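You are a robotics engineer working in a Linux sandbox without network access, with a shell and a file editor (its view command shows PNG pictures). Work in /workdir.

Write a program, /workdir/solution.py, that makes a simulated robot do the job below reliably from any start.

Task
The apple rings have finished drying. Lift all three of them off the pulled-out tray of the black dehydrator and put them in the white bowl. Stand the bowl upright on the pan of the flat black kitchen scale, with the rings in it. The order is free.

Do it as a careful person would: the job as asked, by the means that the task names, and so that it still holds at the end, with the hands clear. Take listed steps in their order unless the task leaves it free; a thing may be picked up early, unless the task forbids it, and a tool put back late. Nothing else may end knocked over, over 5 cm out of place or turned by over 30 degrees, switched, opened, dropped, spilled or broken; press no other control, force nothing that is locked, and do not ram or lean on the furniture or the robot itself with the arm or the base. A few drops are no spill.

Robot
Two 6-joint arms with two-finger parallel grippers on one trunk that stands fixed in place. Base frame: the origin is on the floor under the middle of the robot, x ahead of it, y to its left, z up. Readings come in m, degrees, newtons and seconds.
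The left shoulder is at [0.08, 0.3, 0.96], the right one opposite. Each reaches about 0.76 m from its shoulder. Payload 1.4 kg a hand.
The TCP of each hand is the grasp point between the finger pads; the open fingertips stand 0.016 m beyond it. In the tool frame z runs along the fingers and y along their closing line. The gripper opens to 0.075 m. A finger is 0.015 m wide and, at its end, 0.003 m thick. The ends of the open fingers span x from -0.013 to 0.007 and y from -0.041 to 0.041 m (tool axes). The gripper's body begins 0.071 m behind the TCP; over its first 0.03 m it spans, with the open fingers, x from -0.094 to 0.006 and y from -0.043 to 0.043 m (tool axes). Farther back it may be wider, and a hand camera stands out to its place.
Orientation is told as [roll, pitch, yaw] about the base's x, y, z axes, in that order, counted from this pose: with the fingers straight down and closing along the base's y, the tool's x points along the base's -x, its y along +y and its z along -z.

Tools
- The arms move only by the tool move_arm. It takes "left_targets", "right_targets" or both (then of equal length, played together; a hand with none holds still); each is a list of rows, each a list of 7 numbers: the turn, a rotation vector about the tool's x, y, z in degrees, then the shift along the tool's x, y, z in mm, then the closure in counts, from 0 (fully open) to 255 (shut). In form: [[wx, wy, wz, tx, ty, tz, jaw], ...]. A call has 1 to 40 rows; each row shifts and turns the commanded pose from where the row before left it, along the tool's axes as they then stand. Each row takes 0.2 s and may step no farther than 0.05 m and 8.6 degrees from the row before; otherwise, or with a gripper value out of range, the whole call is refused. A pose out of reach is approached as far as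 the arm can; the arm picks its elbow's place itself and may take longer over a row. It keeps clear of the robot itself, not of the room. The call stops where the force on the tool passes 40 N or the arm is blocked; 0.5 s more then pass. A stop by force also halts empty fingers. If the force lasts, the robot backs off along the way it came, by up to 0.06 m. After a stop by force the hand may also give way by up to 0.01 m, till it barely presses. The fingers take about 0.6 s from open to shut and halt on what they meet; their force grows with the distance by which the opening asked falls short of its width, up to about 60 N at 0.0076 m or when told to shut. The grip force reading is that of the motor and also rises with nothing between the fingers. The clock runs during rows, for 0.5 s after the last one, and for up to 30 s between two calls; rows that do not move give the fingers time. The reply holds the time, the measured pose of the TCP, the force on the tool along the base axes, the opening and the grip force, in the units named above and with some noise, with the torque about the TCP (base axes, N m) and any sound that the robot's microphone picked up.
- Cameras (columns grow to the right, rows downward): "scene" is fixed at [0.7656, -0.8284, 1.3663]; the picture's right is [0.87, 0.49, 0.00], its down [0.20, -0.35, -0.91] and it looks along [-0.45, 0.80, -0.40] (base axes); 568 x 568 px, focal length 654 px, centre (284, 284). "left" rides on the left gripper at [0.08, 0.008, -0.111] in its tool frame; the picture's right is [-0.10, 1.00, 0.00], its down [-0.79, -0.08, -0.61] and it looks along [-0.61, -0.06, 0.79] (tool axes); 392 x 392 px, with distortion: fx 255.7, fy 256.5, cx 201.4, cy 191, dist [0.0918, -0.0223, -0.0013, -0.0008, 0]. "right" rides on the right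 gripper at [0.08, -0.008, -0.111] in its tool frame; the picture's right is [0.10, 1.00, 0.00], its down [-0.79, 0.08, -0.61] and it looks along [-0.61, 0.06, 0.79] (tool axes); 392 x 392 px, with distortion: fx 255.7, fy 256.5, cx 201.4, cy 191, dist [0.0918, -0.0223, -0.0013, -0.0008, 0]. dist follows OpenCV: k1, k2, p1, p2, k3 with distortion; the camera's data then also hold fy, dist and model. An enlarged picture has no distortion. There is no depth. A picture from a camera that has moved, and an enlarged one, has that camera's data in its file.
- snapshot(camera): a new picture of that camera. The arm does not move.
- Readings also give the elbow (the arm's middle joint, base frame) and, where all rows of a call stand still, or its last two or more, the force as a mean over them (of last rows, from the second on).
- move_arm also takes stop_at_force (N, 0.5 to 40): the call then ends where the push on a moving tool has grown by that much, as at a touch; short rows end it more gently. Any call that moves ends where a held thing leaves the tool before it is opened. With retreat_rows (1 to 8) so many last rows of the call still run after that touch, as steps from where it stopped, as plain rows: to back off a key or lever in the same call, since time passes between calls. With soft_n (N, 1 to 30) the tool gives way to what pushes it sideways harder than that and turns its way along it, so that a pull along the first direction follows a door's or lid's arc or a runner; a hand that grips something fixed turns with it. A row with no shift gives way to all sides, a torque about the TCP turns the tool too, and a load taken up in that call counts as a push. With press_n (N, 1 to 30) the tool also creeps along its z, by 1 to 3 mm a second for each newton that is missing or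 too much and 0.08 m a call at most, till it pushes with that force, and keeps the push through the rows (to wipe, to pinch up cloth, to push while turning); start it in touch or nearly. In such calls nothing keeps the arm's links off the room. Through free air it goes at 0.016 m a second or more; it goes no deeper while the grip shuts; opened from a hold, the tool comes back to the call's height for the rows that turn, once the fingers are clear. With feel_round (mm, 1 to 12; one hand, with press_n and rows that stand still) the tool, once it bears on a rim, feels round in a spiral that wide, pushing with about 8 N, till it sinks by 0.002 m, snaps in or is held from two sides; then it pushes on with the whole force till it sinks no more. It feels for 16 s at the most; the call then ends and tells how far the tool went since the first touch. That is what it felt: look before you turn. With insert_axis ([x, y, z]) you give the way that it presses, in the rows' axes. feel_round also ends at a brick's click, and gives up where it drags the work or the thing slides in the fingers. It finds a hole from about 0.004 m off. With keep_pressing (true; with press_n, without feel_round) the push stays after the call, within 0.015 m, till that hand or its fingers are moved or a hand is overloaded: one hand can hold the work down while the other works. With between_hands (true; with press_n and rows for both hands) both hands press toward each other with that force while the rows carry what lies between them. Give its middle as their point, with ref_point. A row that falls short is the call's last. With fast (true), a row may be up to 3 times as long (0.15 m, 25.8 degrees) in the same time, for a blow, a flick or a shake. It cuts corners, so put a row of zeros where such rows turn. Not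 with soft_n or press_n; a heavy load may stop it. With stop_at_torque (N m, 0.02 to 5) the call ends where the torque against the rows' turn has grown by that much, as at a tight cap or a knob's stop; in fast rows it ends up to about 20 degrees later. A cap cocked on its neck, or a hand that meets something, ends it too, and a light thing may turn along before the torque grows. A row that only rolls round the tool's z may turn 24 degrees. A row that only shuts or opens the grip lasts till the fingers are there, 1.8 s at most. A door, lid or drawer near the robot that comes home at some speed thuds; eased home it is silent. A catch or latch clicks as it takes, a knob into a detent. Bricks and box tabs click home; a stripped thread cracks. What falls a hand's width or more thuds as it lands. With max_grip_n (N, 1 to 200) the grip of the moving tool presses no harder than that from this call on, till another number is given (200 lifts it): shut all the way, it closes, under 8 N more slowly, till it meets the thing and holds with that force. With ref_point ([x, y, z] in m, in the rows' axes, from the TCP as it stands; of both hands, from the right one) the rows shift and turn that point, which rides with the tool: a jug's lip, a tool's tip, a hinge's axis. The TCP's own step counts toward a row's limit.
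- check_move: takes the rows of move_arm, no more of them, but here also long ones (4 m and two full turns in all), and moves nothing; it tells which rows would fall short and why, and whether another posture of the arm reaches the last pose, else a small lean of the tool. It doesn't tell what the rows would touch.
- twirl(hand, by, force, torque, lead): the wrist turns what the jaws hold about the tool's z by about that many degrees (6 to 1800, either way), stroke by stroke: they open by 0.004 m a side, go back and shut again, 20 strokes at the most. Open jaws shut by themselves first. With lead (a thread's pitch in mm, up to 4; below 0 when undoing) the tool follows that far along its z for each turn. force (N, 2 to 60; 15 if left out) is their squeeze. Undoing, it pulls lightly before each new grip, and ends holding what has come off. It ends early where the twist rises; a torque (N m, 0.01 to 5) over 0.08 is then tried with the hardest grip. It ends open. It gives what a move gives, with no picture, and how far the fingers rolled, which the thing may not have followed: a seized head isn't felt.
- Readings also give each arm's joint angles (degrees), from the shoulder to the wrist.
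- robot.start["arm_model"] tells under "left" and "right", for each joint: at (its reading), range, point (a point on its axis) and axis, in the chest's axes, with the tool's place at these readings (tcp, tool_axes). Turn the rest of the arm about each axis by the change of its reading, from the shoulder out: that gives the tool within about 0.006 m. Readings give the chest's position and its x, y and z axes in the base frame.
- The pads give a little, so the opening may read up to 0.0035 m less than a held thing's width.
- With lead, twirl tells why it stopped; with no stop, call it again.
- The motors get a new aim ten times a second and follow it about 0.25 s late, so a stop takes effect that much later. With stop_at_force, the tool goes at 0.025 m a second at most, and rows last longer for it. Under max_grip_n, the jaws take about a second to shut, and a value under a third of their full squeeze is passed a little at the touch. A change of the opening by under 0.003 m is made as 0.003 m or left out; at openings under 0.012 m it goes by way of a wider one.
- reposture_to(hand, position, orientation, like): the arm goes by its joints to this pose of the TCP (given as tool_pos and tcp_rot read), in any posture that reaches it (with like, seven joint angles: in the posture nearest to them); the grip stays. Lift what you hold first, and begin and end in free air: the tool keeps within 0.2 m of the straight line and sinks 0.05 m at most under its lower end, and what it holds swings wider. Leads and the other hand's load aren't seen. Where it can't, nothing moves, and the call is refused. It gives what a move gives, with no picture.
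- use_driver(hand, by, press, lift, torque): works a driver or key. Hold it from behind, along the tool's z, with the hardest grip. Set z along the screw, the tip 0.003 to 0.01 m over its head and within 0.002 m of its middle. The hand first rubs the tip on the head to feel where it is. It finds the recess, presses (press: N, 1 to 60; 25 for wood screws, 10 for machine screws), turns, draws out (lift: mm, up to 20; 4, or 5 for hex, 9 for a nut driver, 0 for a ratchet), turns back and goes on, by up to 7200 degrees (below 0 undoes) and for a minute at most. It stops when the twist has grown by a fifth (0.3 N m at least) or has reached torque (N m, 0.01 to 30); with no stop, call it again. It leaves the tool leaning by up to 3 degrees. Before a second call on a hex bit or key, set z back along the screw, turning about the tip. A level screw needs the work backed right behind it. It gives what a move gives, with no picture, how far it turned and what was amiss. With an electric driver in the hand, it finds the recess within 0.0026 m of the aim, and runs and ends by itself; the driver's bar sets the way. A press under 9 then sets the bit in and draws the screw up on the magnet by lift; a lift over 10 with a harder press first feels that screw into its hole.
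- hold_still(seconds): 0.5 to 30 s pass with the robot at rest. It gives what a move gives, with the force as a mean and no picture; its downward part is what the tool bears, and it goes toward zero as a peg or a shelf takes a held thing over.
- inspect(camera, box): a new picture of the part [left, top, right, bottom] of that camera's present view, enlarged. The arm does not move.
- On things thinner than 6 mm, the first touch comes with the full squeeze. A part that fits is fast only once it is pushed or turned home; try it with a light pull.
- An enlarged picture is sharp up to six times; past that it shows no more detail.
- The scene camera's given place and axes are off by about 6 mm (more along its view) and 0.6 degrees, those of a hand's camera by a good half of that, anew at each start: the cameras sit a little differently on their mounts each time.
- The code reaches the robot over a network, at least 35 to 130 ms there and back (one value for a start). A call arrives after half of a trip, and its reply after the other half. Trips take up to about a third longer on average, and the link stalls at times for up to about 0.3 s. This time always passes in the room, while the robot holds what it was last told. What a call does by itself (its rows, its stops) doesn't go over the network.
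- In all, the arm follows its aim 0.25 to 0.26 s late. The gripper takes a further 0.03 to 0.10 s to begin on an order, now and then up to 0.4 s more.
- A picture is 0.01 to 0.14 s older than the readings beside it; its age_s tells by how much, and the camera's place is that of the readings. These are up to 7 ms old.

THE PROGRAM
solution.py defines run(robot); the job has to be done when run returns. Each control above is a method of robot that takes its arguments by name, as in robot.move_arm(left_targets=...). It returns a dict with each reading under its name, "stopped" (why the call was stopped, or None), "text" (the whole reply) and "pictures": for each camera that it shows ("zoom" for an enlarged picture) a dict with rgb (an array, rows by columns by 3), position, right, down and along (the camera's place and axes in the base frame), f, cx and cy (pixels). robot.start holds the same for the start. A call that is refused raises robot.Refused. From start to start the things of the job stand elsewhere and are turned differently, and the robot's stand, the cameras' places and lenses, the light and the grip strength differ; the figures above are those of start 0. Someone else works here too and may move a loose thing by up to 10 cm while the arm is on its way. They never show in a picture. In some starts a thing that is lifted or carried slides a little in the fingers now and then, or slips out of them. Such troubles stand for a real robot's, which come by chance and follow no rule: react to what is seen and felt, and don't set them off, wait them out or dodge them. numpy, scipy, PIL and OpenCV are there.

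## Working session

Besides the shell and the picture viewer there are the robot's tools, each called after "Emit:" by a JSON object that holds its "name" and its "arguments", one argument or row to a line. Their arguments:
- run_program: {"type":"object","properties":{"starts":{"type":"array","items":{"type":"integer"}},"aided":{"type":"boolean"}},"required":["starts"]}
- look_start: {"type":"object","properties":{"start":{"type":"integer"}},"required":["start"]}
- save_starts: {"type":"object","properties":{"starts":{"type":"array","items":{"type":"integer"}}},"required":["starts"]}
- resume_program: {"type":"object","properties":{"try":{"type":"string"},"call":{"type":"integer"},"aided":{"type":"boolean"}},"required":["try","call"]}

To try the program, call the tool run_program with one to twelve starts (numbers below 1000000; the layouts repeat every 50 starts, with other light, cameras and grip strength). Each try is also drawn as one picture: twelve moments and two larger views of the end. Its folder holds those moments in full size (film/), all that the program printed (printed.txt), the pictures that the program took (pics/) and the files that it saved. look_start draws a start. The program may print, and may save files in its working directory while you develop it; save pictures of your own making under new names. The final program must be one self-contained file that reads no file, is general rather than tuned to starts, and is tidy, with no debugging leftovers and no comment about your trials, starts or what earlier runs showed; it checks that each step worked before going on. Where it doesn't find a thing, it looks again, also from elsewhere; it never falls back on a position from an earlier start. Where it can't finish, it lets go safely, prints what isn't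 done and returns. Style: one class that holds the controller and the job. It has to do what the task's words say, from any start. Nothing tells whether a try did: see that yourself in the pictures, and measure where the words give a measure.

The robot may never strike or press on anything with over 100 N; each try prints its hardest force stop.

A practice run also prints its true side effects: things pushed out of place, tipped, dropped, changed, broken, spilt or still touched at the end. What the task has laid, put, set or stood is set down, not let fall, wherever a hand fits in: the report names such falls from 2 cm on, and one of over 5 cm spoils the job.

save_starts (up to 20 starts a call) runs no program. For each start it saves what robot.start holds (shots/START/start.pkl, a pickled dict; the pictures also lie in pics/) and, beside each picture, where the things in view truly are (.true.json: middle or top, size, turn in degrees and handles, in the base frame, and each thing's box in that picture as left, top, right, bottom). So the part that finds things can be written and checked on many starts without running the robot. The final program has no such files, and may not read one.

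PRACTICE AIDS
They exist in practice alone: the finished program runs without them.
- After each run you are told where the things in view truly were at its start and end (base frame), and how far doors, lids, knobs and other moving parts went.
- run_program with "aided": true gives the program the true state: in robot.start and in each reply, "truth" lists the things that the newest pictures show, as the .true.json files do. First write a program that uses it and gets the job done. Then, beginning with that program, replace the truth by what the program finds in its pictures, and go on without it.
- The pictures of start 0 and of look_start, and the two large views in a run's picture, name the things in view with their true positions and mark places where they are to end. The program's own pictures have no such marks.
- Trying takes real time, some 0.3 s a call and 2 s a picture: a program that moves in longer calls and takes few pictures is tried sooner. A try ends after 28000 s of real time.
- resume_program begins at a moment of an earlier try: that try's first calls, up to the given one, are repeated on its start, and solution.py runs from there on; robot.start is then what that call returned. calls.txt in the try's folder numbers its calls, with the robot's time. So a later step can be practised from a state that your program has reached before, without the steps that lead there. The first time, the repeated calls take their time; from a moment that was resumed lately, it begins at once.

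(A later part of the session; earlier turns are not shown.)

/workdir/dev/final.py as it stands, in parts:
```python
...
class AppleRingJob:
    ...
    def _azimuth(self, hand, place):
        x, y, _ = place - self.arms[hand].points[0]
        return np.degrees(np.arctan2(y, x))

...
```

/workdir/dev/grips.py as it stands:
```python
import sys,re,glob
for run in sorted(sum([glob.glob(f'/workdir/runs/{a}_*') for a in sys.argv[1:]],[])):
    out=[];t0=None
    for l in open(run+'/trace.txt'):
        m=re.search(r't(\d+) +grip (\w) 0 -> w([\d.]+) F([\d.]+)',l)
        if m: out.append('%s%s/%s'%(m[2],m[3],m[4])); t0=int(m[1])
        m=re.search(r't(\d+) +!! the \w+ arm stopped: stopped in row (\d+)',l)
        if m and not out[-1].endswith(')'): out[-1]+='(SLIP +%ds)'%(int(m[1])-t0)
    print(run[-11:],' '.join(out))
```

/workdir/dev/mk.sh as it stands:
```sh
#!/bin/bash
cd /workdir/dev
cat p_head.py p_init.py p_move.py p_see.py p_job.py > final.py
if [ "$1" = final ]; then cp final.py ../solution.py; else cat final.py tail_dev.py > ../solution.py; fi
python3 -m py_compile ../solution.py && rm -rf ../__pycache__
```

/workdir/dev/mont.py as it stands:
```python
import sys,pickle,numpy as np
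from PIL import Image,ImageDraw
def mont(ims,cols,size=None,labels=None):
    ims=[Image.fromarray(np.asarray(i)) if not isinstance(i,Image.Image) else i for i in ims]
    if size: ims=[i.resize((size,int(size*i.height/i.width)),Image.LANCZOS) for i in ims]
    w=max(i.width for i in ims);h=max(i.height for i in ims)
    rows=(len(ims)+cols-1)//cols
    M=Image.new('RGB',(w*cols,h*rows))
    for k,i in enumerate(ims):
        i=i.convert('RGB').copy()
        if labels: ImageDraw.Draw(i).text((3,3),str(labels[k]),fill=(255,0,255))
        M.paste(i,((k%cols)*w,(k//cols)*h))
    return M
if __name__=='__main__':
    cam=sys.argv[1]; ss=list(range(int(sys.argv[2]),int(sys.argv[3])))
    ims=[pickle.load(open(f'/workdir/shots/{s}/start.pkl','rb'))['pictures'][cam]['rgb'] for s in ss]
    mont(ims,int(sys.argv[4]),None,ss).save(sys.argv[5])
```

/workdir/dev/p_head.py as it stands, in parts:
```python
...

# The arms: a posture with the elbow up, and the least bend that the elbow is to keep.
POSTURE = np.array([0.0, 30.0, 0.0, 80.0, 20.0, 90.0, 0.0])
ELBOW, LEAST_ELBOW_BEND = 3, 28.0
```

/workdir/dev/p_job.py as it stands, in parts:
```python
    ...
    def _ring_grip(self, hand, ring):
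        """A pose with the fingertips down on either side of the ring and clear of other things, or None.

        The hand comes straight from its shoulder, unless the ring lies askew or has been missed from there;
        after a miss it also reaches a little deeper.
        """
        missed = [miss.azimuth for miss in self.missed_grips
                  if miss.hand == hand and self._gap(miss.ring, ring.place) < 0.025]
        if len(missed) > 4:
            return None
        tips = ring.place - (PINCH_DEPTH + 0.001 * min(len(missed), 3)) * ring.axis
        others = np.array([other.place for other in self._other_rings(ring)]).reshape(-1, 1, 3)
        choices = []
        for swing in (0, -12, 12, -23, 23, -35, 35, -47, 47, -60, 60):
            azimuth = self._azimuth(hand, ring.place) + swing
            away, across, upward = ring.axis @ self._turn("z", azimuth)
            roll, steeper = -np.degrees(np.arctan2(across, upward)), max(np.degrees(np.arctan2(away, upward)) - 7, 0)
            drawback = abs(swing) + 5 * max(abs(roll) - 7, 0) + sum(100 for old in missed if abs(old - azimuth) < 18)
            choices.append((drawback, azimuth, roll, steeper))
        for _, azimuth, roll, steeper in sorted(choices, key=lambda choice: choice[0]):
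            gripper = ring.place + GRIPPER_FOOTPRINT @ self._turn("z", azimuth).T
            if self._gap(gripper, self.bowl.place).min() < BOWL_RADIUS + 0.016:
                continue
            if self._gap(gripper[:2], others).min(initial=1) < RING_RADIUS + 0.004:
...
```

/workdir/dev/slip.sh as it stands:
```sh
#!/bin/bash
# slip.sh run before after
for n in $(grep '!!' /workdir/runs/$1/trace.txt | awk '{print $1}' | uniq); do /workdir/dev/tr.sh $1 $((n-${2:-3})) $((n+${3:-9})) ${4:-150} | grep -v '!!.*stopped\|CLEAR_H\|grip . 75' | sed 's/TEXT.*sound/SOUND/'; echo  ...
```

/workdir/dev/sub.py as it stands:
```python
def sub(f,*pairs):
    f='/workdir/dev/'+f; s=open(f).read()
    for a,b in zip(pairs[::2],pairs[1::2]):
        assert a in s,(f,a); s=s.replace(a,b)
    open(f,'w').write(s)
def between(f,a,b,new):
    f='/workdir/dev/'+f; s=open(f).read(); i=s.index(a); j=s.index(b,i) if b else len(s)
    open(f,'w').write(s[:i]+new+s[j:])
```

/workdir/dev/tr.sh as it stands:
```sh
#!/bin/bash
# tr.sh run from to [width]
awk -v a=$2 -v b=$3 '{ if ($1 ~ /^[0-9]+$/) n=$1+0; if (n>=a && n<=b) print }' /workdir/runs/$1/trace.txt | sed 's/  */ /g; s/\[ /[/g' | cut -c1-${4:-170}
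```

```bash
cd /workdir && dev/tr.sh 018_start119 18 48 175 | grep -v TEXT; echo; n=$(grep -n 'w0.0' runs/018_start89/trace.txt | head -1 | cut -d: -f2 | cut -d' ' -f1); dev/tr.sh 018_start89 $((n-12)) $((n+14)) 190
```

```text
18 t33 grip r 45 -> w44.9 F0.1
19 t36 go r [514.9 -166.4 1035. ] tilt20 n1 err [1.2 1.3 -6.2] 0.9deg trail [-1.4 -2.3 5.9] w44.9
20 t37 go r [514.9 -166.4 1017.5] tilt20 n1 err [-0.6 -0.1 2.4] 0.4deg trail [-0.9 -2.2 3.5] w44.9
21 t37 FIND r bowl [592.5 -142.2 908.3] s0.92 tilt[0.2 -0.1] e[1.5 0.8 -1.7];
23 t40 go r [525. -162.5 964.5] tilt20 n2 err [0.3 -1.4 1.2] 0.6deg trail [-0.4 1.5 -5.9] w44.9
24 t41 grip r 0 -> w10.9 F50.0
25 t41 HELD s0.67 foot [-1.2 62.3 68.1] tilt [-10.5 -2.7] ([0.591, -0.148, 0.95], 10)
27 t44 go r [520.8 -162.8 980.9] tilt12 n2 err [-0.1 0.4 -3.5] 0.7deg trail [10.1 6.3 15.7] w10.5
28 t44 HELD s0.46 foot [-7.4 71.9 76.3] tilt [-12. 1.8] ([0.589, -0.145, 0.96], 5)
30 t47 go r [511.1 -164.5 992.7] tilt12 n2 err [1.2 0.8 -2.9] 0.3deg trail [6.1 4. 23.1] w10.5
32 t50 go r [438. -144.3 997.7] tilt7 n2 err [0.2 -0.3 2.8] 0.4deg trail [5.5 5.1 13.4] w10.5
33 t50 !! the bowl does not sit well in the fingers
33 t50 !! the bowl does not sit well in the fingers
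33 t50 _CLEAR_HANDS
33 t50 grip l 75 -> w75.1 F0.0
36 t56 go r [525. -162.5 1000.6] tilt20 n2 err [0.9 -0.1 1.6] 0.3deg trail [13.5 3.3 17.8] w4.8
39 t62 grip r 30 -> w29.9 F0.2
40 t64 go r [532.9 -159.3 1035. ] tilt23 n1 err [-0.8 0.4 -0.8] 0.2deg trail [1.1 -1.6 0.8] w29.9
41 t66 grip r 75 -> w74.8 F0.0
42 t68 go r [300.1 -300.2 1055. ] tilt15 n1 err [7.1 -0.8 4. ] 0.1deg trail [-6.1 -0.3 -3.5] w74.8
42 t68 _BRING_BOWL
43 t71 go l [481. -3.6 1067.4] tilt40 n1 err [-1.2 -2.4 2.4] 0.7deg trail [0.2 -1.3 -2.6] w75.1
44 t71 FIND l bowl [603.3 -146.7 904.3] s0.81 tilt[-0.3 0.4] e[-2.7 -3.7 -5.7];
44 t71 ROOM 0.10400000000000006 [-0.035] [[0.606, -0.143, 0.944]]
45 t74 go l [300.1 299.8 1055. ] tilt15 n1 err [6.2 0.6 -0.2] 0.8deg trail [-6. -1.9 -2.4] w75.1
46 t75 go r [458.3 -314.4 1075.9] tilt25 n1 err [-5.8 1.8 -3.2] 0.8deg trail [-0.1 -2. -0.2] w74.8
47 t75 FIND r scale [584.7 -332.1 922.4] s0.79 tilt[1. 0.3] e[4.7 -2.1 -5.6];
48 t81 go r [517.4 -155.2 1071.2] tilt35 n1 err [-3.5 -1.6 0.9] 0.4deg trail [3.4 -0.5 -1.1] w74.8

107 t154 go l [419.9 -35.1 1043.7] tilt34 n1 err [1.2 -1.6 -1. ] 0.4deg trail [-1.8 0.3 9.8] w67.3
108 t156 grip l 75 -> w74.9 F0.1
108 t156 _PICK_RING left
108 t156 grip l 75 -> w74.9 F0.1
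109 t158 go l [475.5 290. 1072.8] tilt25 n1 err [-2.9 -0.2 8.7] 1.3deg trail [1.6 -0. -0.3] w74.9
110 t158 FIND l ring [536.4 302.5 939.7] s0.97 tilt[-1.5 1.7] e[-3.6 2.5 5.7];
110 t158 FIND l bowl ('true', [0.458, -0.06, 0.944], 0)
111 t162 go l [525.9 306.5 1035. ] tilt38 n1 err [1.3 -1.5 -4.5] 1.4deg trail [0.3 1.5 4.2] w74.9
112 t163 go l [525.9 306.5 999.3] tilt38 n1 err [0.3 1.3 -0.6] 0.2deg trail [0. 0.3 4.9] w74.9
113 t163 FIND l ring [538. 301.5 941.5] s0.97 tilt[0.2 -0.5] e[-2. 1.5 7.5];
115 t165 go l [531.6 301. 974.5] tilt38 n2 err [-0.3 -0.7 -2.1] 0.4deg trail [0.5 -1.9 -4.8] w74.9
116 t165 FIND l ring [538.8 298.4 941.5] s0.95 tilt[-0. -0.2] e[-1.2 -1.6 7.5];
117 t167 go l [532.1 298.2 952.3] tilt38 n1 err [0. 0.1 1.5] 0.2deg trail [0.5 -1.9 -6.3] w74.9
119 t173 grip l 0 -> w0.0 F44.1
119 t173 !! the ring is not between the fingers
119 t173 _CLEAR_HANDS
121 t178 grip l 25 -> w25.1 F0.0
123 t180 go l [534.2 298.4 1035. ] tilt39 n2 err [1. -0.1 0.1] 0.2deg trail [-0.3 -1.8 7.8] w25.1
124 t182 grip l 75 -> w74.9 F0.1
125 t183 go l [300. 300.1 1055. ] tilt15 n1 err [2.4 -1. 6.8] 1.2deg trail [-2.3 -0.8 -0.5] w74.9
125 t183 grip r 75 -> w74.9 F0.0
125 t183 _PICK_RING left
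125 t183 grip l 75 -> w74.9 F0.1
126 t185 go l [491.7 286.3 1072.9] tilt20 n1 err [-2.3 1.9 -0.3] 0.6deg trail [-0. -2.7 -0.2] w74.9
127 t185 FIND l ring [572.8 299.6 935.9] s0.97 tilt[-2. -1.6] e[-5.2 2.6 0.9];
127 t185 FIND l bowl ('true', [0.458, -0.06, 0.944], 0)
128 t189 go l [564.5 297.9 1035. ] tilt38 n1 err [-0.2 -3.9 -5.2] 1.6deg trail [0.2 1.2 5. ] w74.9
129 t190 go l [564.5 297.9 996.7] tilt38 n1 err [-0.2 -0.2 -0.2] 0.3deg trail [0.5 1.5 5.2] w74.9
130 t190 FIND l ring [578.1 297.3 942.7] s0.94 tilt[-1.1 -1.2] e[0.1 0.3 7.7];
130 t190 FIND l bowl ('true', [0.458, -0.06, 0.944], 0)
131 t194 go l [570.4 296.3 975.3] tilt38 n1 err [-1. 1. 1.4] 0.5deg trail [1.5 0.5 3.8] w74.9
132 t194 FIND l ring [577.5 295.4 943.1] s0.97 tilt[0.3 0. ] e[-0.5 -1.6 8.1];
```

```bash
cd /workdir && python3 dev/vw.py 018_start119:25,28,33,44 018_start89:116 && python3 - <<'EOF'
import sys; sys.path.insert(0,'/workdir/dev')
import glob
print(sorted(glob.glob('/workdir/runs/018_start89/pics/*.png'))[28:36])
EOF
grep -n "_find_held_bowl" -A22 dev/p_see.py | head -60; dev/tr.sh 018_start89 132 165 170 | grep -v "FIND l bowl ('true"
```

```text
['/workdir/runs/018_start89/pics/107_left.png', '/workdir/runs/018_start89/pics/110_left.png', '/workdir/runs/018_start89/pics/120_left.png', '/workdir/runs/018_start89/pics/132_left.png', '/workdir/runs/018_start89/pics/136_left.png', '/workdir/runs/018_start89/pics/139_left.png', '/workdir/runs/018_start89/pics/141_left.png', '/workdir/runs/018_start89/pics/152_left.png']
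255:    def _find_held_bowl(self, view):
256-        """The bowl's wall is part of a sphere, so between the fingers it can turn but hardly shift."""
257-        shifts, slopes = np.arange(-0.012, 0.013, 0.003), np.arange(-0.33, 0.34, 0.03)
258-        poses = np.stack(np.meshgrid(shifts, 0.0, shifts, slopes, slopes), -1).reshape(-1, 5)
259-        spheres = view.tcp + (HELD_BOWL_SPHERE + poses[:, :3]) @ view.tool.T
260-        poses[:, :3] = spheres - BOWL_SPHERE_Z * self._frames(poses)[:, 2]
261-        fits = self._best_fits(view, self.models.bowl, poses, np.full((len(poses), 1), 6.0))
262-        return fits[0] if fits and fits[0].support > 0.45 else None
263-
264-    @staticmethod
265-    def _beside(view, places, other):
266-        """How far these places lie beside the line of sight to the other one."""
267-        sight = (other - view.origin) / np.linalg.norm(other - view.origin)
268-        return np.linalg.norm(np.cross(places - other, sight), axis=-1)
269-
270-    def _colours(self, view, points):
271-        pixels = self._project(view, points)
272-        return self._lookup(view.rgb, pixels)[self._lookup(view.free, pixels) > 0]
273-
274-    @staticmethod
275-    def _red(colours):
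276-        return colours[:, 0] > 1.35 * colours[:, 1:].max(1) + 4
277-
132 t194 FIND l ring [577.5 295.4 943.1] s0.97 tilt[0.3 0. ] e[-0.5 -1.6 8.1];
134 t197 go l [570.9 295.5 954. ] tilt38 n2 err [0.5 0.6 -0. ] 0.2deg trail [0.5 -0.6 -6.7] w74.9
136 t199 grip l 0 -> w63.5 F3.6
137 t200 grip l 75 -> w74.5 F0.1
138 t202 go l [572.8 296.2 1035. ] tilt38 n1 err [-2.4 0.8 -8. ] 0.8deg trail [1.5 -1.5 1. ] w74.5
139 t203 go l [519.3 283.8 1070. ] tilt25 n1 err [0.8 3.2 2.3] 0.3deg trail [0.6 -4.6 -1.3] w74.5
140 t203 FIND l ring [571.3 296.7 936.7] s0.97 tilt[-0.4 -0.6] e[-6.7 -1.3 1.7];
141 t206 go l [564.1 297.9 1035. ] tilt38 n1 err [1.1 -4.5 -6.7] 1.4deg trail [-0.5 -0.1 5.4] w74.5
142 t208 go l [564.1 297.9 996.1] tilt38 n1 err [-0.4 1. 0.3] 0.1deg trail [-0.1 -1.1 5.1] w74.5
143 t208 FIND l ring [575.5 297.1 941.9] s0.97 tilt[0.8 -0.2] e[-2.5 -0.9 6.9];
145 t213 go l [570.1 299.6 974. ] tilt38 n2 err [0.5 0.7 -2.3] 0.2deg trail [1. -1.4 -3.6] w74.5
146 t213 FIND l ring [577.5 295.7 941.3] s0.99 tilt[0.3 0.2] e[-0.5 -2.3 6.3];
149 t220 go l [571.5 298.5 951.2] tilt38 n3 err [1.1 0.3 1.3] 0.2deg trail [-2.4 -2.8 -8.6] w74.5
151 t222 grip l 0 -> w57.8 F8.2
153 t224 go l [571.5 298.5 979.2] tilt38 n2 err [0.2 0.9 -2.7] 0.5deg trail [1.2 -2. 8.5] w57.8
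153 t224 _PUT_RING left
154 t227 go l [571.7 98.2 986.2] tilt40 n1 err [-0.4 0.9 10.2] 1.4deg trail [1.6 -2.8 -1.7] w57.8
155 t228 go l [571.3 99.1 1026.2] tilt41 n1 err [0.4 -0.5 1.4] 0.3deg trail [1.2 -2.3 -3.1] w57.8
156 t230 go l [437.9 -51.8 1021.2] tilt34 n1 err [1.7 -0.1 -1.7] 0.5deg trail [-0.5 -2.2 -1.4] w57.8
157 t230 FIND l bowl [453.5 -68.8 920.5] s0.83 tilt[1.6 -0.4] e[-4.5 -8.8 10.5];
158 t233 go l [454.3 -67.8 965.5] tilt34 n1 err [-0.9 0.8 2.6] 0.4deg trail [0.5 -3. -4. ] w57.8
159 t234 grip l 66 -> w65.7 F0.0
160 t236 go l [419.6 -35.4 1048. ] tilt34 n1 err [2.3 -2.2 -10.8] 1.0deg trail [-1.7 -0.3 8.7] w65.7
161 t238 grip l 75 -> w74.5 F0.1
161 t238 _LOOK_FOR_RINGS
162 t238 FIND s ring ('true', [0.463, -0.062, 0.927], 0) ('true', [0.463, -0.065, 0.933], 0) ('true', [0.459, -0.061, 0.921], 0)
163 t244 go l [300. 300.1 1055. ] tilt15 n1 err [1.3 1.6 5.9] 0.9deg trail [-2.9 -1.7 1.6] w74.5
164 t244 FIND s ring ('true', [0.463, -0.062, 0.927], 0) ('true', [0.463, -0.065, 0.933], 0) ('true', [0.459, -0.061, 0.921], 0)
164 t244 _WEIGH_BOWL
165 t249 go r [423.2 -284.3 1078.8] tilt20 n1 err [-2.5 -0.3 2. ] 0.4deg trail [1.1 1.1 -1.7] w74.9
```

View /workdir/dev/a.png

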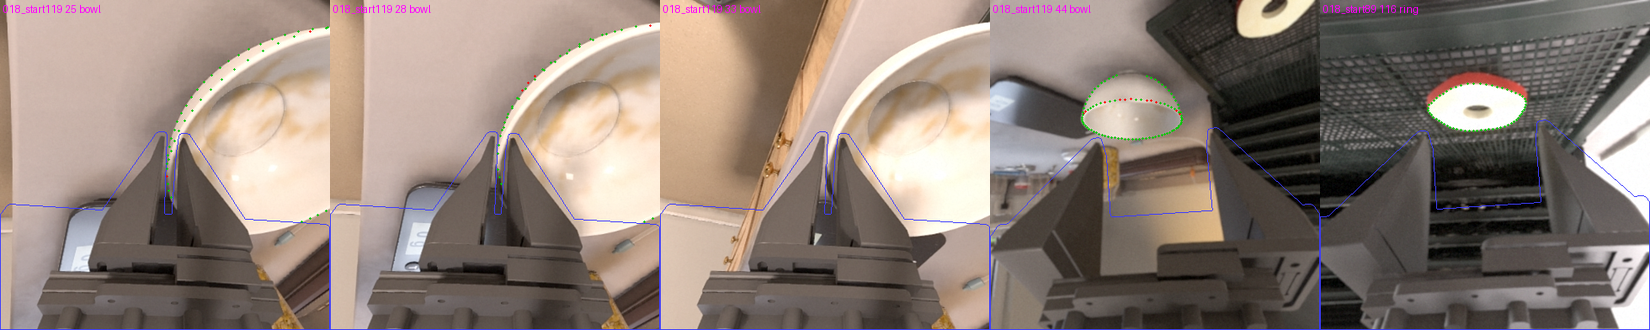

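```bash
cd /workdir && for r in runs/01[678]_*; do echo -n "${r#runs/} "; grep -o "HELD s[0-9.]*" $r/trace.txt | cut -c7- | tr '\n' ' '; echo; done; sed -n 175,254p dev/p_see.py
```

```text
016_start100 0.74 0.74 0.72 0.74 0.75 0.70 0.75 0.63 
016_start101 0.66 0.66 0.64 
016_start103 0.64 0.70 0.65 0.70 0.67 
016_start110 0.73 0.73 0.68 0.67 0.70 0.63 
016_start112 0.59 0.58 0.62 0.52 0.66 0.60 
016_start113 0.78 0.77 0.74 0.69 0.74 0.68 
016_start84 0.66 0.73 0.65 
016_start85 0.71 0.74 0.73 0.70 0.73 0.71 
016_start86 0.70 0.73 0.75 0.79 0.65 
016_start87 0.70 0.72 0.74 0.68 0.62 0.67 
016_start88 0.69 0.72 0.70 0.65 0.69 0.64 
016_start89 0.76 0.77 0.74 0.66 0.68 0.62 
017_start119 0.72 0.72 0.55 0.62 0.58 0.71 
017_start121 0.58 0.67 0.64 0.68 0.60 
017_start125 0.69 0.71 0.67 
017_start129 0.57 0.58 0.73 0.66 0.67 0.71 0.72 0.59 0.59 
017_start160 0.65 0.62 0.73 0.68 0.73 0.58 
017_start168 0.75 0.75 0.66 
017_start170 0.65 0.62 
017_start173 0.71 0.68 0.66 
017_start174 0.68 0.71 0.74 
017_start177 0.72 0.74 0.66 
017_start179 0.72 0.74 0.57 
017_start182 0.66 0.65 0.71 
018_start100 0.73 0.74 0.74 0.69 0.74 0.61 
018_start103 0.67 0.69 0.63 
018_start110 0.64 0.65 0.70 0.64 0.59 0.59 
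018_start119 0.67 0.46 0.72 0.65 0.73 0.75 0.65 0.70 
018_start121 0.56 0.64 0.60 
018_start125 0.65 0.74 0.67 
018_start129 0.68 0.70 0.55 
018_start168 0.79 0.85 0.70 
018_start170 0.59 0.65 0.70 
018_start84 0.71 0.71 0.64 
018_start86 0.69 0.70 0.66 
018_start89 0.75 0.81 0.78 0.66 0.68 0.63 
        image = self._edges(view, model)[0]
        spread = np.asarray(spread, float)
        offset = np.zeros(len(spread))
        for reach in reaches:
            poses = pose + (offset + np.vstack([0 * offset, 0.001 * np.eye(len(spread))])) * spread
            pixels, normals, sign, shown = self._segments(view, model, poses, 3)
            pixels, normals, sign = pixels[:, shown[0]], normals[0, shown[0]], sign[0, shown[0], None]
            if len(sign) < 12:
                break
            steps = np.arange(-reach - 0.5, reach + 0.6, 0.25)
            probes = np.float32(pixels[0][:, None] + normals[:, None] * steps[:, None])
            profile = cv2.remap(image, probes, None, cv2.INTER_LINEAR, borderMode=cv2.BORDER_REPLICATE)
            slope, steps = profile[:, 4:] - profile[:, :-4], steps[2:-2]
            slope = np.where(sign == 0, abs(slope), slope * sign)
            best = (slope * np.exp(-0.25 * (steps / reach) ** 2)).argmax(1)
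            strength = np.clip(slope[np.arange(len(best)), best] / 6, 0, 1) * (best > 0) * (best < len(steps) - 1)
            jacobian = ((pixels[1:] - pixels[0]) * normals).sum(-1).T / 0.001
            change = np.zeros(len(spread))
            for _ in range(5):
                weight = strength / (1 + ((steps[best] - jacobian @ change) * 4 / reach) ** 2) ** 1.5
                change = np.linalg.solve(jacobian.T * weight @ jacobian + np.eye(len(spread)),
                                         jacobian.T * weight @ steps[best] - offset)
            offset += change
        pose = pose + offset * spread
        hits, shown = self._match(view, model, pose[None], 2.0, 3)
        return SimpleNamespace(pose=pose, place=pose[:3], axis=self._frames(pose[None])[0, 2] if len(pose) > 3 else UP,
                               view=view, hits=hits[0], shown=shown[0],
                               support=hits.sum() / max(shown.sum(), 0.6 * shown.size))

    def _guesses(self, view, model, slopes, height, near, within):
        """Poses that cover the view at about this height, each with the pixels it may be off by."""
        poses, slacks = [], []
        size, farthest = view.free.shape[0], 0.6 if view.camera in HANDS else 2.0
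        for distance in np.exp(np.arange(np.log(0.08), np.log(farthest), model.step / model.radius)):
            slack = max(model.step * view.focal[0] / distance, 3.0)
            margin = 0.5 * model.radius * view.focal[0] / distance
            pixels = np.stack(np.meshgrid(*[np.arange(-margin, size + margin, slack)] * 2), -1).reshape(-1, 2)
            rays = np.c_[(pixels - view.centre) / view.focal, np.ones(len(pixels))] @ view.axes.T
            places = view.origin + distance * rays / np.linalg.norm(rays, axis=1, keepdims=True)
            keep = (abs(places[:, 2] - height) < HEIGHT_DOUBT) & (view.origin[2] - places[:, 2] > 0.27 * distance)
            keep &= ((places[:, :2] > WORK_ZONE[0]) & (places[:, :2] < WORK_ZONE[1])).all(1)
            if near is not None:
                keep &= np.linalg.norm(places[:, :2] - near[:2], axis=1) < within
            for rest in model.rests:
                for slope in slopes:
                    poses.append(np.c_[places[keep], np.tile([*slope, *rest], (keep.sum(), 1))])
                    slacks.append(np.full((keep.sum(), 1), slack))
        return np.vstack(poses), np.vstack(slacks)

    def _best_fits(self, view, model, poses, slacks):
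        """Fits the most promising of these guesses, no two alike; gives the fits, the clearest first."""
        scores = np.zeros(len(poses))
        for first in range(0, len(poses), 4000):
            part = slice(first, first + 4000)
            hits, shown = self._match(view, model, poses[part], slacks[part])
            scores[part] = hits.sum(1) / np.maximum(shown.sum(1), 0.7 * shown.shape[1])
        fits = []
        while len(fits) < 24 and scores.max(initial=0) > 0.3:
            best = scores.argmax()
            apart, slack = poses - poses[best], slacks[best, 0]
            scores[(np.linalg.norm(apart[:, :3], axis=1) < 0.008) & (abs(apart[:, 5:]).sum(1) < 0.5)] = 0
            fits.append(self._fit(view, model, poses[best], model.spread, (1.5 * slack, slack, 3, 2, 2)))
        return sorted(fits, key=lambda fit: -fit.support)

    def _find(self, view, model, near=None, within=0.14):
        """All things of one kind in the view, the clearest first: those that lie level or, failing that, askew."""
        height = model.height if near is None else near[2]
        level = np.outer(model.nods, view.axes[:2, 2])
        askew = [tilt * way[:2] for tilt in model.tilts for way in self._circle(8)[1][1:]]
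        found = []
        for slopes, steepest, support in ((level, 0.28, 0.0), (askew, 1.5 * max(model.tilts, default=0), 0.68)):
            if found or not len(slopes):
                break
            for fit in self._best_fits(view, model, *self._guesses(view, model, slopes, height, near, within)):
                fresh = all(self._beside(view, fit.place, other.place) > 0.5 * model.radius for other in found)
                likely = abs(fit.place[2] - height) < HEIGHT_DOUBT + 0.02 and np.linalg.norm(fit.pose[3:5]) < steepest
                if fresh and likely and fit.support > support and model.check(view, fit):
                    found.append(fit)
        return found
```

```bash
cd /workdir/dev && python3 - <<'EOF'
from sub import sub
sub('p_job.py',
"""        The hand comes straight from its shoulder, unless the ring lies askew or has been missed from there;
        after a miss it also reaches a little deeper.
""","""        The hand comes from its shoulder, turned somewhat toward the bowl.  It swings round where the ring lies
        askew or has been missed from there; after a miss it also reaches a little deeper.
""",
"""        choices = []
        for swing in (0, -12, 12, -23, 23, -35, 35, -47, 47, -60, 60):
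            azimuth = self._azimuth(hand, ring.place) + swing
""","""        ahead = self._azimuth(hand, ring.place)
        ahead = np.clip(-RING_SLANT, *sorted([ahead, self._azimuth(hand, self.bowl.place)]))
        choices = []
        for swing in (0, -12, 12, -23, 23, -35, 35, -47, 47, -60, 60):
            azimuth = ahead + swing
""")
EOF
grep -n "RING_GRIP_N = " p_head.py
```

```text
42:RING_GRIP_N = 4
```

```bash
cd /workdir/dev && python3 - <<'EOF'
from sub import sub
sub('p_job.py',
"""        The hand comes from its shoulder, turned somewhat toward the bowl.  It swings round where the ring lies
        askew or has been missed from there; after a miss it also reaches a little deeper.
""","""        The hand comes from its shoulder, slanting inward as it will over the bowl.  It swings round where the ring
        lies askew or has been missed from there; after a miss it also reaches a little deeper.
""",
"""        ahead = self._azimuth(hand, ring.place)
        ahead = np.clip(-RING_SLANT, *sorted([ahead, self._azimuth(hand, self.bowl.place)]))
""","""        inward = -np.sign(self.arms[hand].points[0, 1])
        ahead = inward * max(inward * self._azimuth(hand, ring.place), LEAST_SLANT)
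""")
sub('p_head.py',"RING_GRIP_N = 4","RING_GRIP_N = 18",
"""# The arms: a posture with the elbow up, and the least bend that the elbow is to keep.
""","""# The arms: a posture with the elbow up, the least bend that the elbow is to keep,
# and how far a hand at least turns inward to take a ring.
""",
"ELBOW, LEAST_ELBOW_BEND = 3, 28.0\n","ELBOW, LEAST_ELBOW_BEND = 3, 28.0\nLEAST_SLANT = 20.0\n")
EOF
./mk.sh; grep -n "LEAST_SLANT" ../solution.py
```

```text
65:LEAST_SLANT = 20.0
712:        ahead = inward * max(inward * self._azimuth(hand, ring.place), LEAST_SLANT)
```

Emit:
{"name": "run_program", "arguments": {
  "starts": [119,84,110,100,103,125,86,89],
  "aided": true
}}

```text
start 119: the program ran to its end; ended at 261 s after 188 calls; force stops 0; side effects: none; picture: runs/019_start119/film.png
truly, at the start (base frame, m): apple ring middle [0.59, 0.145, 0.931], turned -90.0 degrees; apple ring middle [0.59, 0.25, 0.931], turned -90.0 degrees; apple ring middle [0.575, 0.06, 0.931], turned -90.0 degrees; used dish middle [0.591, -0.143, 0.944], turned -95.0 degrees; kitchen scale pan top [0.598, -0.33, 0.928], turned -90.0 degrees; kitchen scale tare button middle [0.494, -0.385, 0.929], slid to -0.0 (shut 0.0, open 0.002); kitchen scale middle [0.58, -0.33, 0.919], turned -90.0 degrees; top left unit drawer middle [0.658, 0.38, 0.781], slid to 0.0 (shut 0.0, open 0.475); bottom drying tray middle [0.707, 0.15, 0.931], turned -180.0 degrees; second left unit drawer middle [0.658, 0.38, 0.637], slid to -0.0 (shut 0.0, open 0.475)
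truly, at the end (base frame, m): apple ring middle [0.604, -0.345, 0.951], turned -145.0 degrees; apple ring middle [0.601, -0.338, 0.945], turned -146.0 degrees; used dish middle [0.601, -0.332, 0.962], turned -118.0 degrees; kitchen scale tare button middle [0.494, -0.385, 0.929], slid to -0.0 (shut 0.0, open 0.002); kitchen scale middle [0.58, -0.33, 0.919], turned -90.0 degrees
truly, parts that move: kitchen scale tare button slides from 0 (shut) to 2 (open) mm: -0 at the start, -0 to -0 on the way, -0 at the end; top left unit drawer slides from 0 (shut) to 475 (open) mm: 0 at the start, 0 to 0 on the way, 0 at the end; second left unit drawer slides from 0 (shut) to 475 (open) mm: -0 at the start, -0 to -0 on the way, -0 at the end; dehydrator door turns from 0 (shut) to 192 (open) degrees: 192 at the start, 192 to 192 on the way, 192 at the end; left middle cupboard door turns from 0 (shut) to 108 (open) degrees: 0 at the start, 0 to 0 on the way, 0 at the end
Trying again, as the left arm stopped: stopped in row 1 (left hand): the held thing left the tool; the commanded pose is now the measured one.
calls 188 pics 46 t 256.6 cal [True, True]

start 84: the program ran to its end; ended at 225 s after 157 calls; force stops 0; side effects: none; picture: runs/019_start84/film.png
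truly, at the start (base frame, m): apple ring middle [0.54, 0.195, 0.931], turned -90.0 degrees; apple ring middle [0.54, 0.3, 0.931], turned -90.0 degrees; apple ring middle [0.525, 0.11, 0.931], turned -90.0 degrees; used dish middle [0.516, -0.104, 0.944], turned -92.0 degrees; kitchen scale pan top [0.548, -0.28, 0.928], turned -90.0 degrees; kitchen scale tare button middle [0.444, -0.335, 0.929], slid to -0.0 (shut 0.0, open 0.002); kitchen scale middle [0.53, -0.28, 0.919], turned -90.0 degrees; top left unit drawer middle [0.608, 0.43, 0.781], slid to 0.0 (shut 0.0, open 0.475); bottom drying tray middle [0.657, 0.2, 0.931], turned -180.0 degrees; second left unit drawer middle [0.608, 0.43, 0.637], slid to -0.0 (shut 0.0, open 0.475); right middle cupboard door middle [0.409, -0.495, 0.511], turned to 0.0 degrees (shut 0.0, open 108.0)
truly, at the end (base frame, m): apple ring middle [0.555, -0.281, 0.945], turned -136.0 degrees; apple ring middle [0.564, -0.28, 0.951], turned 117.0 degrees; apple ring middle [0.557, -0.28, 0.939], turned -143.0 degrees; used dish middle [0.556, -0.278, 0.962], turned -119.0 degrees; kitchen scale pan top [0.548, -0.28, 0.928], turned -90.0 degrees; kitchen scale tare button middle [0.444, -0.335, 0.929], slid to -0.0 (shut 0.0, open 0.002); kitchen scale middle [0.53, -0.28, 0.919], turned -90.0 degrees; bottom drying tray middle [0.658, 0.204, 0.931], turned 180.0 degrees
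truly, parts that move: kitchen scale tare button slides from 0 (shut) to 2 (open) mm: -0 at the start, -0 to -0 on the way, -0 at the end; top left unit drawer slides from 0 (shut) to 475 (open) mm: 0 at the start, 0 to 0 on the way, 0 at the end; second left unit drawer slides from 0 (shut) to 475 (open) mm: -0 at the start, -0 to -0 on the way, -0 at the end; right middle cupboard door turns from 0 (shut) to 108 (open) degrees: 0 at the start, 0 to 0 on the way, 0 at the end; dehydrator door turns from 0 (shut) to 192 (open) degrees: 192 at the start, 192 to 192 on the way, 192 at the end
Trying again, as the left arm stopped: stopped in row 5 (left hand): the held thing left the tool; the commanded pose is now the measured one.
calls 157 pics 39 t 221.1 cal [True, True]

start 110: the program ran to its end; ended at 226 s after 151 calls; force stops 0; side effects: none; picture: runs/019_start110/film.png
truly, at the start (base frame, m): apple ring middle [0.59, 0.145, 0.931], turned -90.0 degrees; apple ring middle [0.59, 0.25, 0.931], turned -90.0 degrees; apple ring middle [0.575, 0.06, 0.931], turned -90.0 degrees; used dish middle [0.545, -0.141, 0.944], turned -88.0 degrees; kitchen scale pan top [0.598, -0.33, 0.928], turned -90.0 degrees; kitchen scale tare button middle [0.494, -0.385, 0.929], slid to -0.0 (shut 0.0, open 0.002); kitchen scale middle [0.58, -0.33, 0.919], turned -90.0 degrees; top left unit drawer middle [0.658, 0.38, 0.781], slid to 0.0 (shut 0.0, open 0.475); bottom drying tray middle [0.707, 0.15, 0.931], turned -180.0 degrees; second left unit drawer middle [0.658, 0.38, 0.637], slid to -0.0 (shut 0.0, open 0.475)
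truly, at the end (base frame, m): apple ring middle [0.606, -0.332, 0.945], turned -140.0 degrees; apple ring middle [0.606, -0.344, 0.951], turned -143.0 degrees; used dish middle [0.604, -0.33, 0.962], turned -114.0 degrees; kitchen scale tare button middle [0.494, -0.385, 0.929], slid to -0.0 (shut 0.0, open 0.002); kitchen scale middle [0.58, -0.33, 0.919], turned -90.0 degrees
truly, parts that move: kitchen scale tare button slides from 0 (shut) to 2 (open) mm: -0 at the start, -0 to -0 on the way, -0 at the end; top left unit drawer slides from 0 (shut) to 475 (open) mm: 0 at the start, 0 to 0 on the way, 0 at the end; second left unit drawer slides from 0 (shut) to 475 (open) mm: -0 at the start, -0 to -0 on the way, -0 at the end; dehydrator door turns from 0 (shut) to 192 (open) degrees: 192 at the start, 192 to 192 on the way, 192 at the end; left middle cupboard door turns from 0 (shut) to 108 (open) degrees: 0 at the start, 0 to 0 on the way, 0 at the end
calls 151 pics 42 t 221.9 cal [True, True]

start 100: the program ran to its end; ended at 210 s after 150 calls; force stops 0; side effects: none; picture: runs/019_start100/film.png
truly, at the start (base frame, m): apple ring middle [0.49, 0.145, 0.931], turned -90.0 degrees; apple ring middle [0.49, 0.25, 0.931], turned -90.0 degrees; apple ring middle [0.475, 0.06, 0.931], turned -90.0 degrees; used dish middle [0.503, -0.146, 0.944], turned 178.0 degrees; kitchen scale pan top [0.498, -0.33, 0.928], turned -90.0 degrees; kitchen scale tare button middle [0.394, -0.385, 0.929], slid to -0.0 (shut 0.0, open 0.002); kitchen scale middle [0.48, -0.33, 0.919], turned -90.0 degrees; bottom drying tray middle [0.607, 0.15, 0.931], turned -180.0 degrees; top left unit drawer middle [0.558, 0.38, 0.781],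 slid to 0.0 (shut 0.0, open 0.475); cutting board middle [0.63, 0.525, 0.917], turned -87.0 degrees; dehydrator door middle [0.647, 0.15, 1.243], turned to 192.0 degrees (shut 0.0, open 192.0)
truly, at the end (base frame, m): apple ring middle [0.504, -0.333, 0.945], turned -157.0 degrees; used dish top [0.504, -0.331, 0.936], turned 144.0 degrees; apple ring middle [0.503, -0.336, 0.951], turned -159.0 degrees; apple ring middle [0.505, -0.332, 0.939], turned -158.0 degrees; used dish middle [0.504, -0.331, 0.962], turned 144.0 degrees; kitchen scale pan top [0.498, -0.33, 0.928], turned -90.0 degrees; kitchen scale tare button middle [0.394, -0.385, 0.929], slid to -0.0 (shut 0.0, open 0.002); kitchen scale middle [0.48, -0.33, 0.919], turned -90.0 degrees; bottom drying tray middle [0.607, 0.15, 0.931], turned -180.0 degrees; dehydrator door middle [0.647, 0.15, 1.243], turned to 192.0 degrees (shut 0.0, open 192.0); cutting board middle [0.63, 0.525, 0.917], turned -87.0 degrees
truly, parts that move: kitchen scale tare button slides from 0 (shut) to 2 (open) mm: -0 at the start, -0 to -0 on the way, -0 at the end; top left unit drawer slides from 0 (shut) to 475 (open) mm: 0 at the start, 0 to 0 on the way, 0 at the end; dehydrator door turns from 0 (shut) to 192 (open) degrees: 192 at the start, 192 to 192 on the way, 192 at the end; left middle cupboard door turns from 0 (shut) to 108 (open) degrees: 0 at the start, 0 to 0 on the way, 0 at the end; second left unit drawer slides from 0 (shut) to 475 (open) mm: -0 at the start, -0 to -0 on the way, -0 at the end
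calls 150 pics 41 t 205.9 cal [True, True]

start 103: the program ran to its end; ended at 347 s after 198 calls; force stops 0; side effects: none; picture: runs/019_start103/film.png
truly, at the start (base frame, m): apple ring middle [0.54, 0.195, 0.931], turned -90.0 degrees; apple ring middle [0.54, 0.3, 0.931], turned -90.0 degrees; apple ring middle [0.525, 0.11, 0.931], turned -90.0 degrees; used dish middle [0.481, -0.1, 0.944], turned 7.0 degrees; kitchen scale pan top [0.548, -0.28, 0.928], turned -90.0 degrees; kitchen scale tare button middle [0.444, -0.335, 0.929], slid to -0.0 (shut 0.0, open 0.002); kitchen scale middle [0.53, -0.28, 0.919], turned -90.0 degrees; top left unit drawer middle [0.608, 0.43, 0.781], slid to 0.0 (shut 0.0, open 0.475); bottom drying tray middle [0.657, 0.2, 0.931], turned -180.0 degrees; second left unit drawer middle [0.608, 0.43, 0.637], slid to -0.0 (shut 0.0, open 0.475); right middle cupboard door middle [0.409, -0.495, 0.511], turned to 0.0 degrees (shut 0.0, open 108.0)
truly, at the end (base frame, m): apple ring middle [0.558, -0.284, 0.951], turned 172.0 degrees; used dish top [0.556, -0.28, 0.936], turned -22.0 degrees; apple ring middle [0.557, -0.286, 0.945], turned -145.0 degrees; apple ring middle [0.557, -0.282, 0.939], turned -152.0 degrees; used dish middle [0.556, -0.28, 0.962], turned -22.0 degrees; kitchen scale pan top [0.548, -0.28, 0.928], turned -90.0 degrees; kitchen scale tare button middle [0.444, -0.335, 0.929], slid to -0.0 (shut 0.0, open 0.002); kitchen scale middle [0.53, -0.28, 0.919], turned -90.0 degrees; bottom drying tray middle [0.657, 0.2, 0.931], turned 180.0 degrees
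truly, parts that move: kitchen scale tare button slides from 0 (shut) to 2 (open) mm: -0 at the start, -0 to -0 on the way, -0 at the end; top left unit drawer slides from 0 (shut) to 475 (open) mm: 0 at the start, 0 to 0 on the way, 0 at the end; second left unit drawer slides from 0 (shut) to 475 (open) mm: -0 at the start, -0 to -0 on the way, -0 at the end; right middle cupboard door turns from 0 (shut) to 108 (open) degrees: 0 at the start, 0 to 0 on the way, 0 at the end; dehydrator door turns from 0 (shut) to 192 (open) degrees: 192 at the start, 192 to 192 on the way, 192 at the end; left middle cupboard door turns from 0 (shut) to 108 (open) degrees: 0 at the start, 0 to 0 on the way, 0 at the end; dehydrator timer dial turns from 0 (shut) to 270 (open) degrees: 0 at the start, 0 to 0 on the way, 0 at the end
Trying again, as the left arm stopped: stopped in row 5 (left hand): the held thing left the tool; the commanded pose is now the measured one.
calls 198 pics 55 t 346.7 cal [True, True]

start 125: the program ran to its end; ended at 188 s after 121 calls; force stops 0; side effects: none; picture: runs/019_start125/film.png
truly, at the start (base frame, m): apple ring middle [0.59, 0.195, 0.931], turned -90.0 degrees; used dish top [0.487, -0.104, 0.918], turned -1.0 degrees; apple ring middle [0.59, 0.3, 0.931], turned -90.0 degrees; apple ring middle [0.575, 0.11, 0.931], turned -90.0 degrees; used dish middle [0.487, -0.104, 0.944], turned -1.0 degrees; kitchen scale pan top [0.598, -0.28, 0.928], turned -90.0 degrees; kitchen scale tare button middle [0.494, -0.335, 0.929], slid to -0.0 (shut 0.0, open 0.002); kitchen scale middle [0.58, -0.28, 0.919], turned -90.0 degrees; top left unit drawer middle [0.658, 0.43, 0.781], slid to 0.0 (shut 0.0,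 open 0.475); bottom drying tray middle [0.707, 0.2, 0.931], turned -180.0 degrees; right middle cupboard door middle [0.459, -0.495, 0.511], turned to 0.0 degrees (shut 0.0, open 108.0); second left unit drawer middle [0.658, 0.43, 0.637], slid to -0.0 (shut 0.0, open 0.475)
truly, at the end (base frame, m): apple ring middle [0.597, -0.285, 0.945], turned -134.0 degrees; apple ring middle [0.601, -0.29, 0.951], turned -141.0 degrees; apple ring middle [0.6, -0.28, 0.939], turned -138.0 degrees; used dish middle [0.599, -0.279, 0.962], turned -26.0 degrees; kitchen scale tare button middle [0.494, -0.335, 0.929], slid to -0.0 (shut 0.0, open 0.002); kitchen scale middle [0.58, -0.28, 0.919], turned -90.0 degrees; bottom drying tray middle [0.707, 0.2, 0.931], turned -180.0 degrees
truly, parts that move: kitchen scale tare button slides from 0 (shut) to 2 (open) mm: -0 at the start, -0 to -0 on the way, -0 at the end; top left unit drawer slides from 0 (shut) to 475 (open) mm: 0 at the start, 0 to 0 on the way, 0 at the end; right middle cupboard door turns from 0 (shut) to 108 (open) degrees: 0 at the start, 0 to 0 on the way, 0 at the end; second left unit drawer slides from 0 (shut) to 475 (open) mm: -0 at the start, -0 to -0 on the way, -0 at the end; dehydrator door turns from 0 (shut) to 192 (open) degrees: 192 at the start, 192 to 192 on the way, 192 at the end; left middle cupboard door turns from 0 (shut) to 108 (open) degrees: 0 at the start, 0 to 0 on the way, 0 at the end
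calls 121 pics 33 t 183.0 cal [True, True]

start 86: the program ran to its end; ended at 189 s after 127 calls; force stops 0; side effects: none; picture: runs/019_start86/film.png
truly, at the start (base frame, m): apple ring middle [0.54, 0.195, 0.931], turned -90.0 degrees; apple ring middle [0.54, 0.3, 0.931], turned -90.0 degrees; apple ring middle [0.525, 0.11, 0.931], turned -90.0 degrees; used dish middle [0.458, -0.094, 0.944], turned -96.0 degrees; kitchen scale pan top [0.548, -0.28, 0.928], turned -90.0 degrees; kitchen scale tare button middle [0.444, -0.335, 0.929], slid to -0.0 (shut 0.0, open 0.002); kitchen scale middle [0.53, -0.28, 0.919], turned -90.0 degrees; top left unit drawer middle [0.608, 0.43, 0.781], slid to 0.0 (shut 0.0, open 0.475); bottom drying tray middle [0.657, 0.2, 0.931], turned -180.0 degrees; second left unit drawer middle [0.608, 0.43, 0.637], slid to -0.0 (shut 0.0, open 0.475); right middle cupboard door middle [0.409, -0.495, 0.511], turned to 0.0 degrees (shut 0.0, open 108.0)
truly, at the end (base frame, m): apple ring middle [0.558, -0.285, 0.945], turned -147.0 degrees; used dish top [0.558, -0.279, 0.936], turned -126.0 degrees; apple ring middle [0.558, -0.288, 0.951], turned -150.0 degrees; apple ring middle [0.559, -0.281, 0.939], turned -148.0 degrees; used dish middle [0.558, -0.279, 0.962], turned -126.0 degrees; kitchen scale tare button middle [0.444, -0.335, 0.929], slid to -0.0 (shut 0.0, open 0.002); kitchen scale middle [0.53, -0.28, 0.919], turned -90.0 degrees; bottom drying tray middle [0.657, 0.2, 0.931], turned -180.0 degrees
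truly, parts that move: kitchen scale tare button slides from 0 (shut) to 2 (open) mm: -0 at the start, -0 to -0 on the way, -0 at the end; top left unit drawer slides from 0 (shut) to 475 (open) mm: 0 at the start, 0 to 0 on the way, 0 at the end; second left unit drawer slides from 0 (shut) to 475 (open) mm: -0 at the start, -0 to -0 on the way, -0 at the end; right middle cupboard door turns from 0 (shut) to 108 (open) degrees: 0 at the start, 0 to 0 on the way, 0 at the end; dehydrator door turns from 0 (shut) to 192 (open) degrees: 192 at the start, 192 to 192 on the way, 192 at the end; left middle cupboard door turns from 0 (shut) to 108 (open) degrees: 0 at the start, 0 to 0 on the way, 0 at the end
calls 127 pics 33 t 185.7 cal [True, True]

start 89: the program ran to its end; ended at 247 s after 160 calls; force stops 0; side effects: none; picture: runs/019_start89/film.png
truly, at the start (base frame, m): apple ring middle [0.54, 0.195, 0.931], turned -90.0 degrees; apple ring middle [0.54, 0.3, 0.931], turned -90.0 degrees; apple ring middle [0.525, 0.11, 0.931], turned -90.0 degrees; used dish middle [0.539, -0.093, 0.944], turned 3.0 degrees; kitchen scale tare button middle [0.444, -0.335, 0.929], slid to -0.0 (shut 0.0, open 0.002); kitchen scale middle [0.53, -0.28, 0.919], turned -90.0 degrees; top left unit drawer middle [0.608, 0.43, 0.781], slid to 0.0 (shut 0.0, open 0.475); bottom drying tray middle [0.657, 0.2, 0.931], turned -180.0 degrees; second left unit drawer middle [0.608, 0.43, 0.637], slid to -0.0 (shut 0.0, open 0.475); right middle cupboard door middle [0.409, -0.495, 0.511], turned to 0.0 degrees (shut 0.0, open 108.0)
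truly, at the end (base frame, m): apple ring middle [0.559, -0.277, 0.945], turned -147.0 degrees; used dish top [0.557, -0.272, 0.936], turned -25.0 degrees; apple ring middle [0.557, -0.276, 0.951], turned -149.0 degrees; apple ring middle [0.558, -0.272, 0.939], turned -137.0 degrees; used dish middle [0.557, -0.272, 0.962], turned -25.0 degrees; kitchen scale pan top [0.548, -0.28, 0.928], turned -90.0 degrees; kitchen scale tare button middle [0.444, -0.335, 0.929], slid to -0.0 (shut 0.0, open 0.002); kitchen scale middle [0.53, -0.28, 0.919], turned -90.0 degrees; bottom drying tray middle [0.657, 0.2, 0.931], turned -180.0 degrees
truly, parts that move: kitchen scale tare button slides from 0 (shut) to 2 (open) mm: -0 at the start, -0 to -0 on the way, -0 at the end; top left unit drawer slides from 0 (shut) to 475 (open) mm: 0 at the start, 0 to 0 on the way, 0 at the end; second left unit drawer slides from 0 (shut) to 475 (open) mm: -0 at the start, -0 to -0 on the way, -0 at the end; right middle cupboard door turns from 0 (shut) to 108 (open) degrees: 0 at the start, 0 to 0 on the way, 0 at the end; dehydrator door turns from 0 (shut) to 192 (open) degrees: 192 at the start, 192 to 192 on the way, 192 at the end; left middle cupboard door turns from 0 (shut) to 108 (open) degrees: 0 at the start, 0 to 0 on the way, 0 at the end
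calls 160 pics 45 t 242.9 cal [True, True]
```

```bash
cd /workdir && python3 dev/grips.py 019; for r in 119 84 103; do echo "== $r"; dev/slip.sh 019_start$r 3 0 170 | grep -v TEXT; done
```

```text
19_start100 r10.6/60.5 l56.0/14.0 l56.0/14.2 l56.3/11.9 r10.1/60.5
19_start103 l56.0/14.5 l56.0/14.0(SLIP +9s) l56.0/15.0 r11.6/50.8 r59.6/13.6
19_start110 r10.5/54.1 l56.3/15.4 l56.4/14.5 l56.6/15.6 r10.7/54.3
19_start119 r9.9/50.2 l56.1/14.4(SLIP +4s) l56.1/14.4 l56.1/14.0 l56.4/13.8 r11.2/49.9
19_start125 l56.7/14.3 l56.9/14.4 l56.5/14.2 r10.3/50.1
019_start84 l55.8/15.2 l56.1/16.8 l56.1/16.4(SLIP +8s) r11.6/58.3 r56.1/14.4
019_start86 l56.4/14.9 l56.4/15.7 l56.4/16.2 r10.1/57.0
019_start89 l56.2/15.7 r9.9/57.9 l56.2/15.4 l56.2/14.0 r10.6/58.2
== 119
67 t88 grip l 0 -> w56.1 F14.4
69 t91 go l [572.5 65.9 967.3] tilt38 n2 err [1. -0.3 4. ] 0.2deg trail [2. -1.7 -1.4] w56.1
69 t91 _PUT_RING left
70 t92 go l [573.5 65.6 1013. ] tilt38 n1 err [0.1 0.2 -40.1] 0.0deg trail [0. 0. 0.] w42.8
---
== 84
74 t92 go l [534.3 302. 977.5] tilt38 n2 err [-0.3 -1.6 -3.8] 0.8deg trail [2.1 -0.2 9.7] w55.8
74 t92 _PUT_RING left
75 t95 go l [534. 55.2 988.1] tilt40 n1 err [1.2 -0.2 11.6] 1.6deg trail [0.9 -0.1 -2. ] w55.8
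76 t96 go l [535.2 55. 1028.1] tilt41 n1 err [0.3 0.7 -0.1] 0.1deg trail [0.6 -0.8 -1.9] w55.8
77 t98 go l [492.8 -94.8 1023.1] tilt40 n1 err [17.4 52.7 4.7] 5.4deg trail [0. 0. 0.] w29.4
---
== 103
55 t70 go l [537.2 68. 977.5] tilt40 n2 err [-0.3 0.7 -0.6] 0.2deg trail [0.7 -3.1 -1.5] w56.0
56 t71 go l [536.9 68.7 1017.5] tilt40 n1 err [0.2 -0.4 0.5] 0.2deg trail [0.5 -2.7 -2. ] w56.0
57 t73 go l [462.5 -82. 1012.5] tilt36 n1 err [23.4 45.7 3.6] 5.7deg trail [0. 0. 0.] w32.8
---
```

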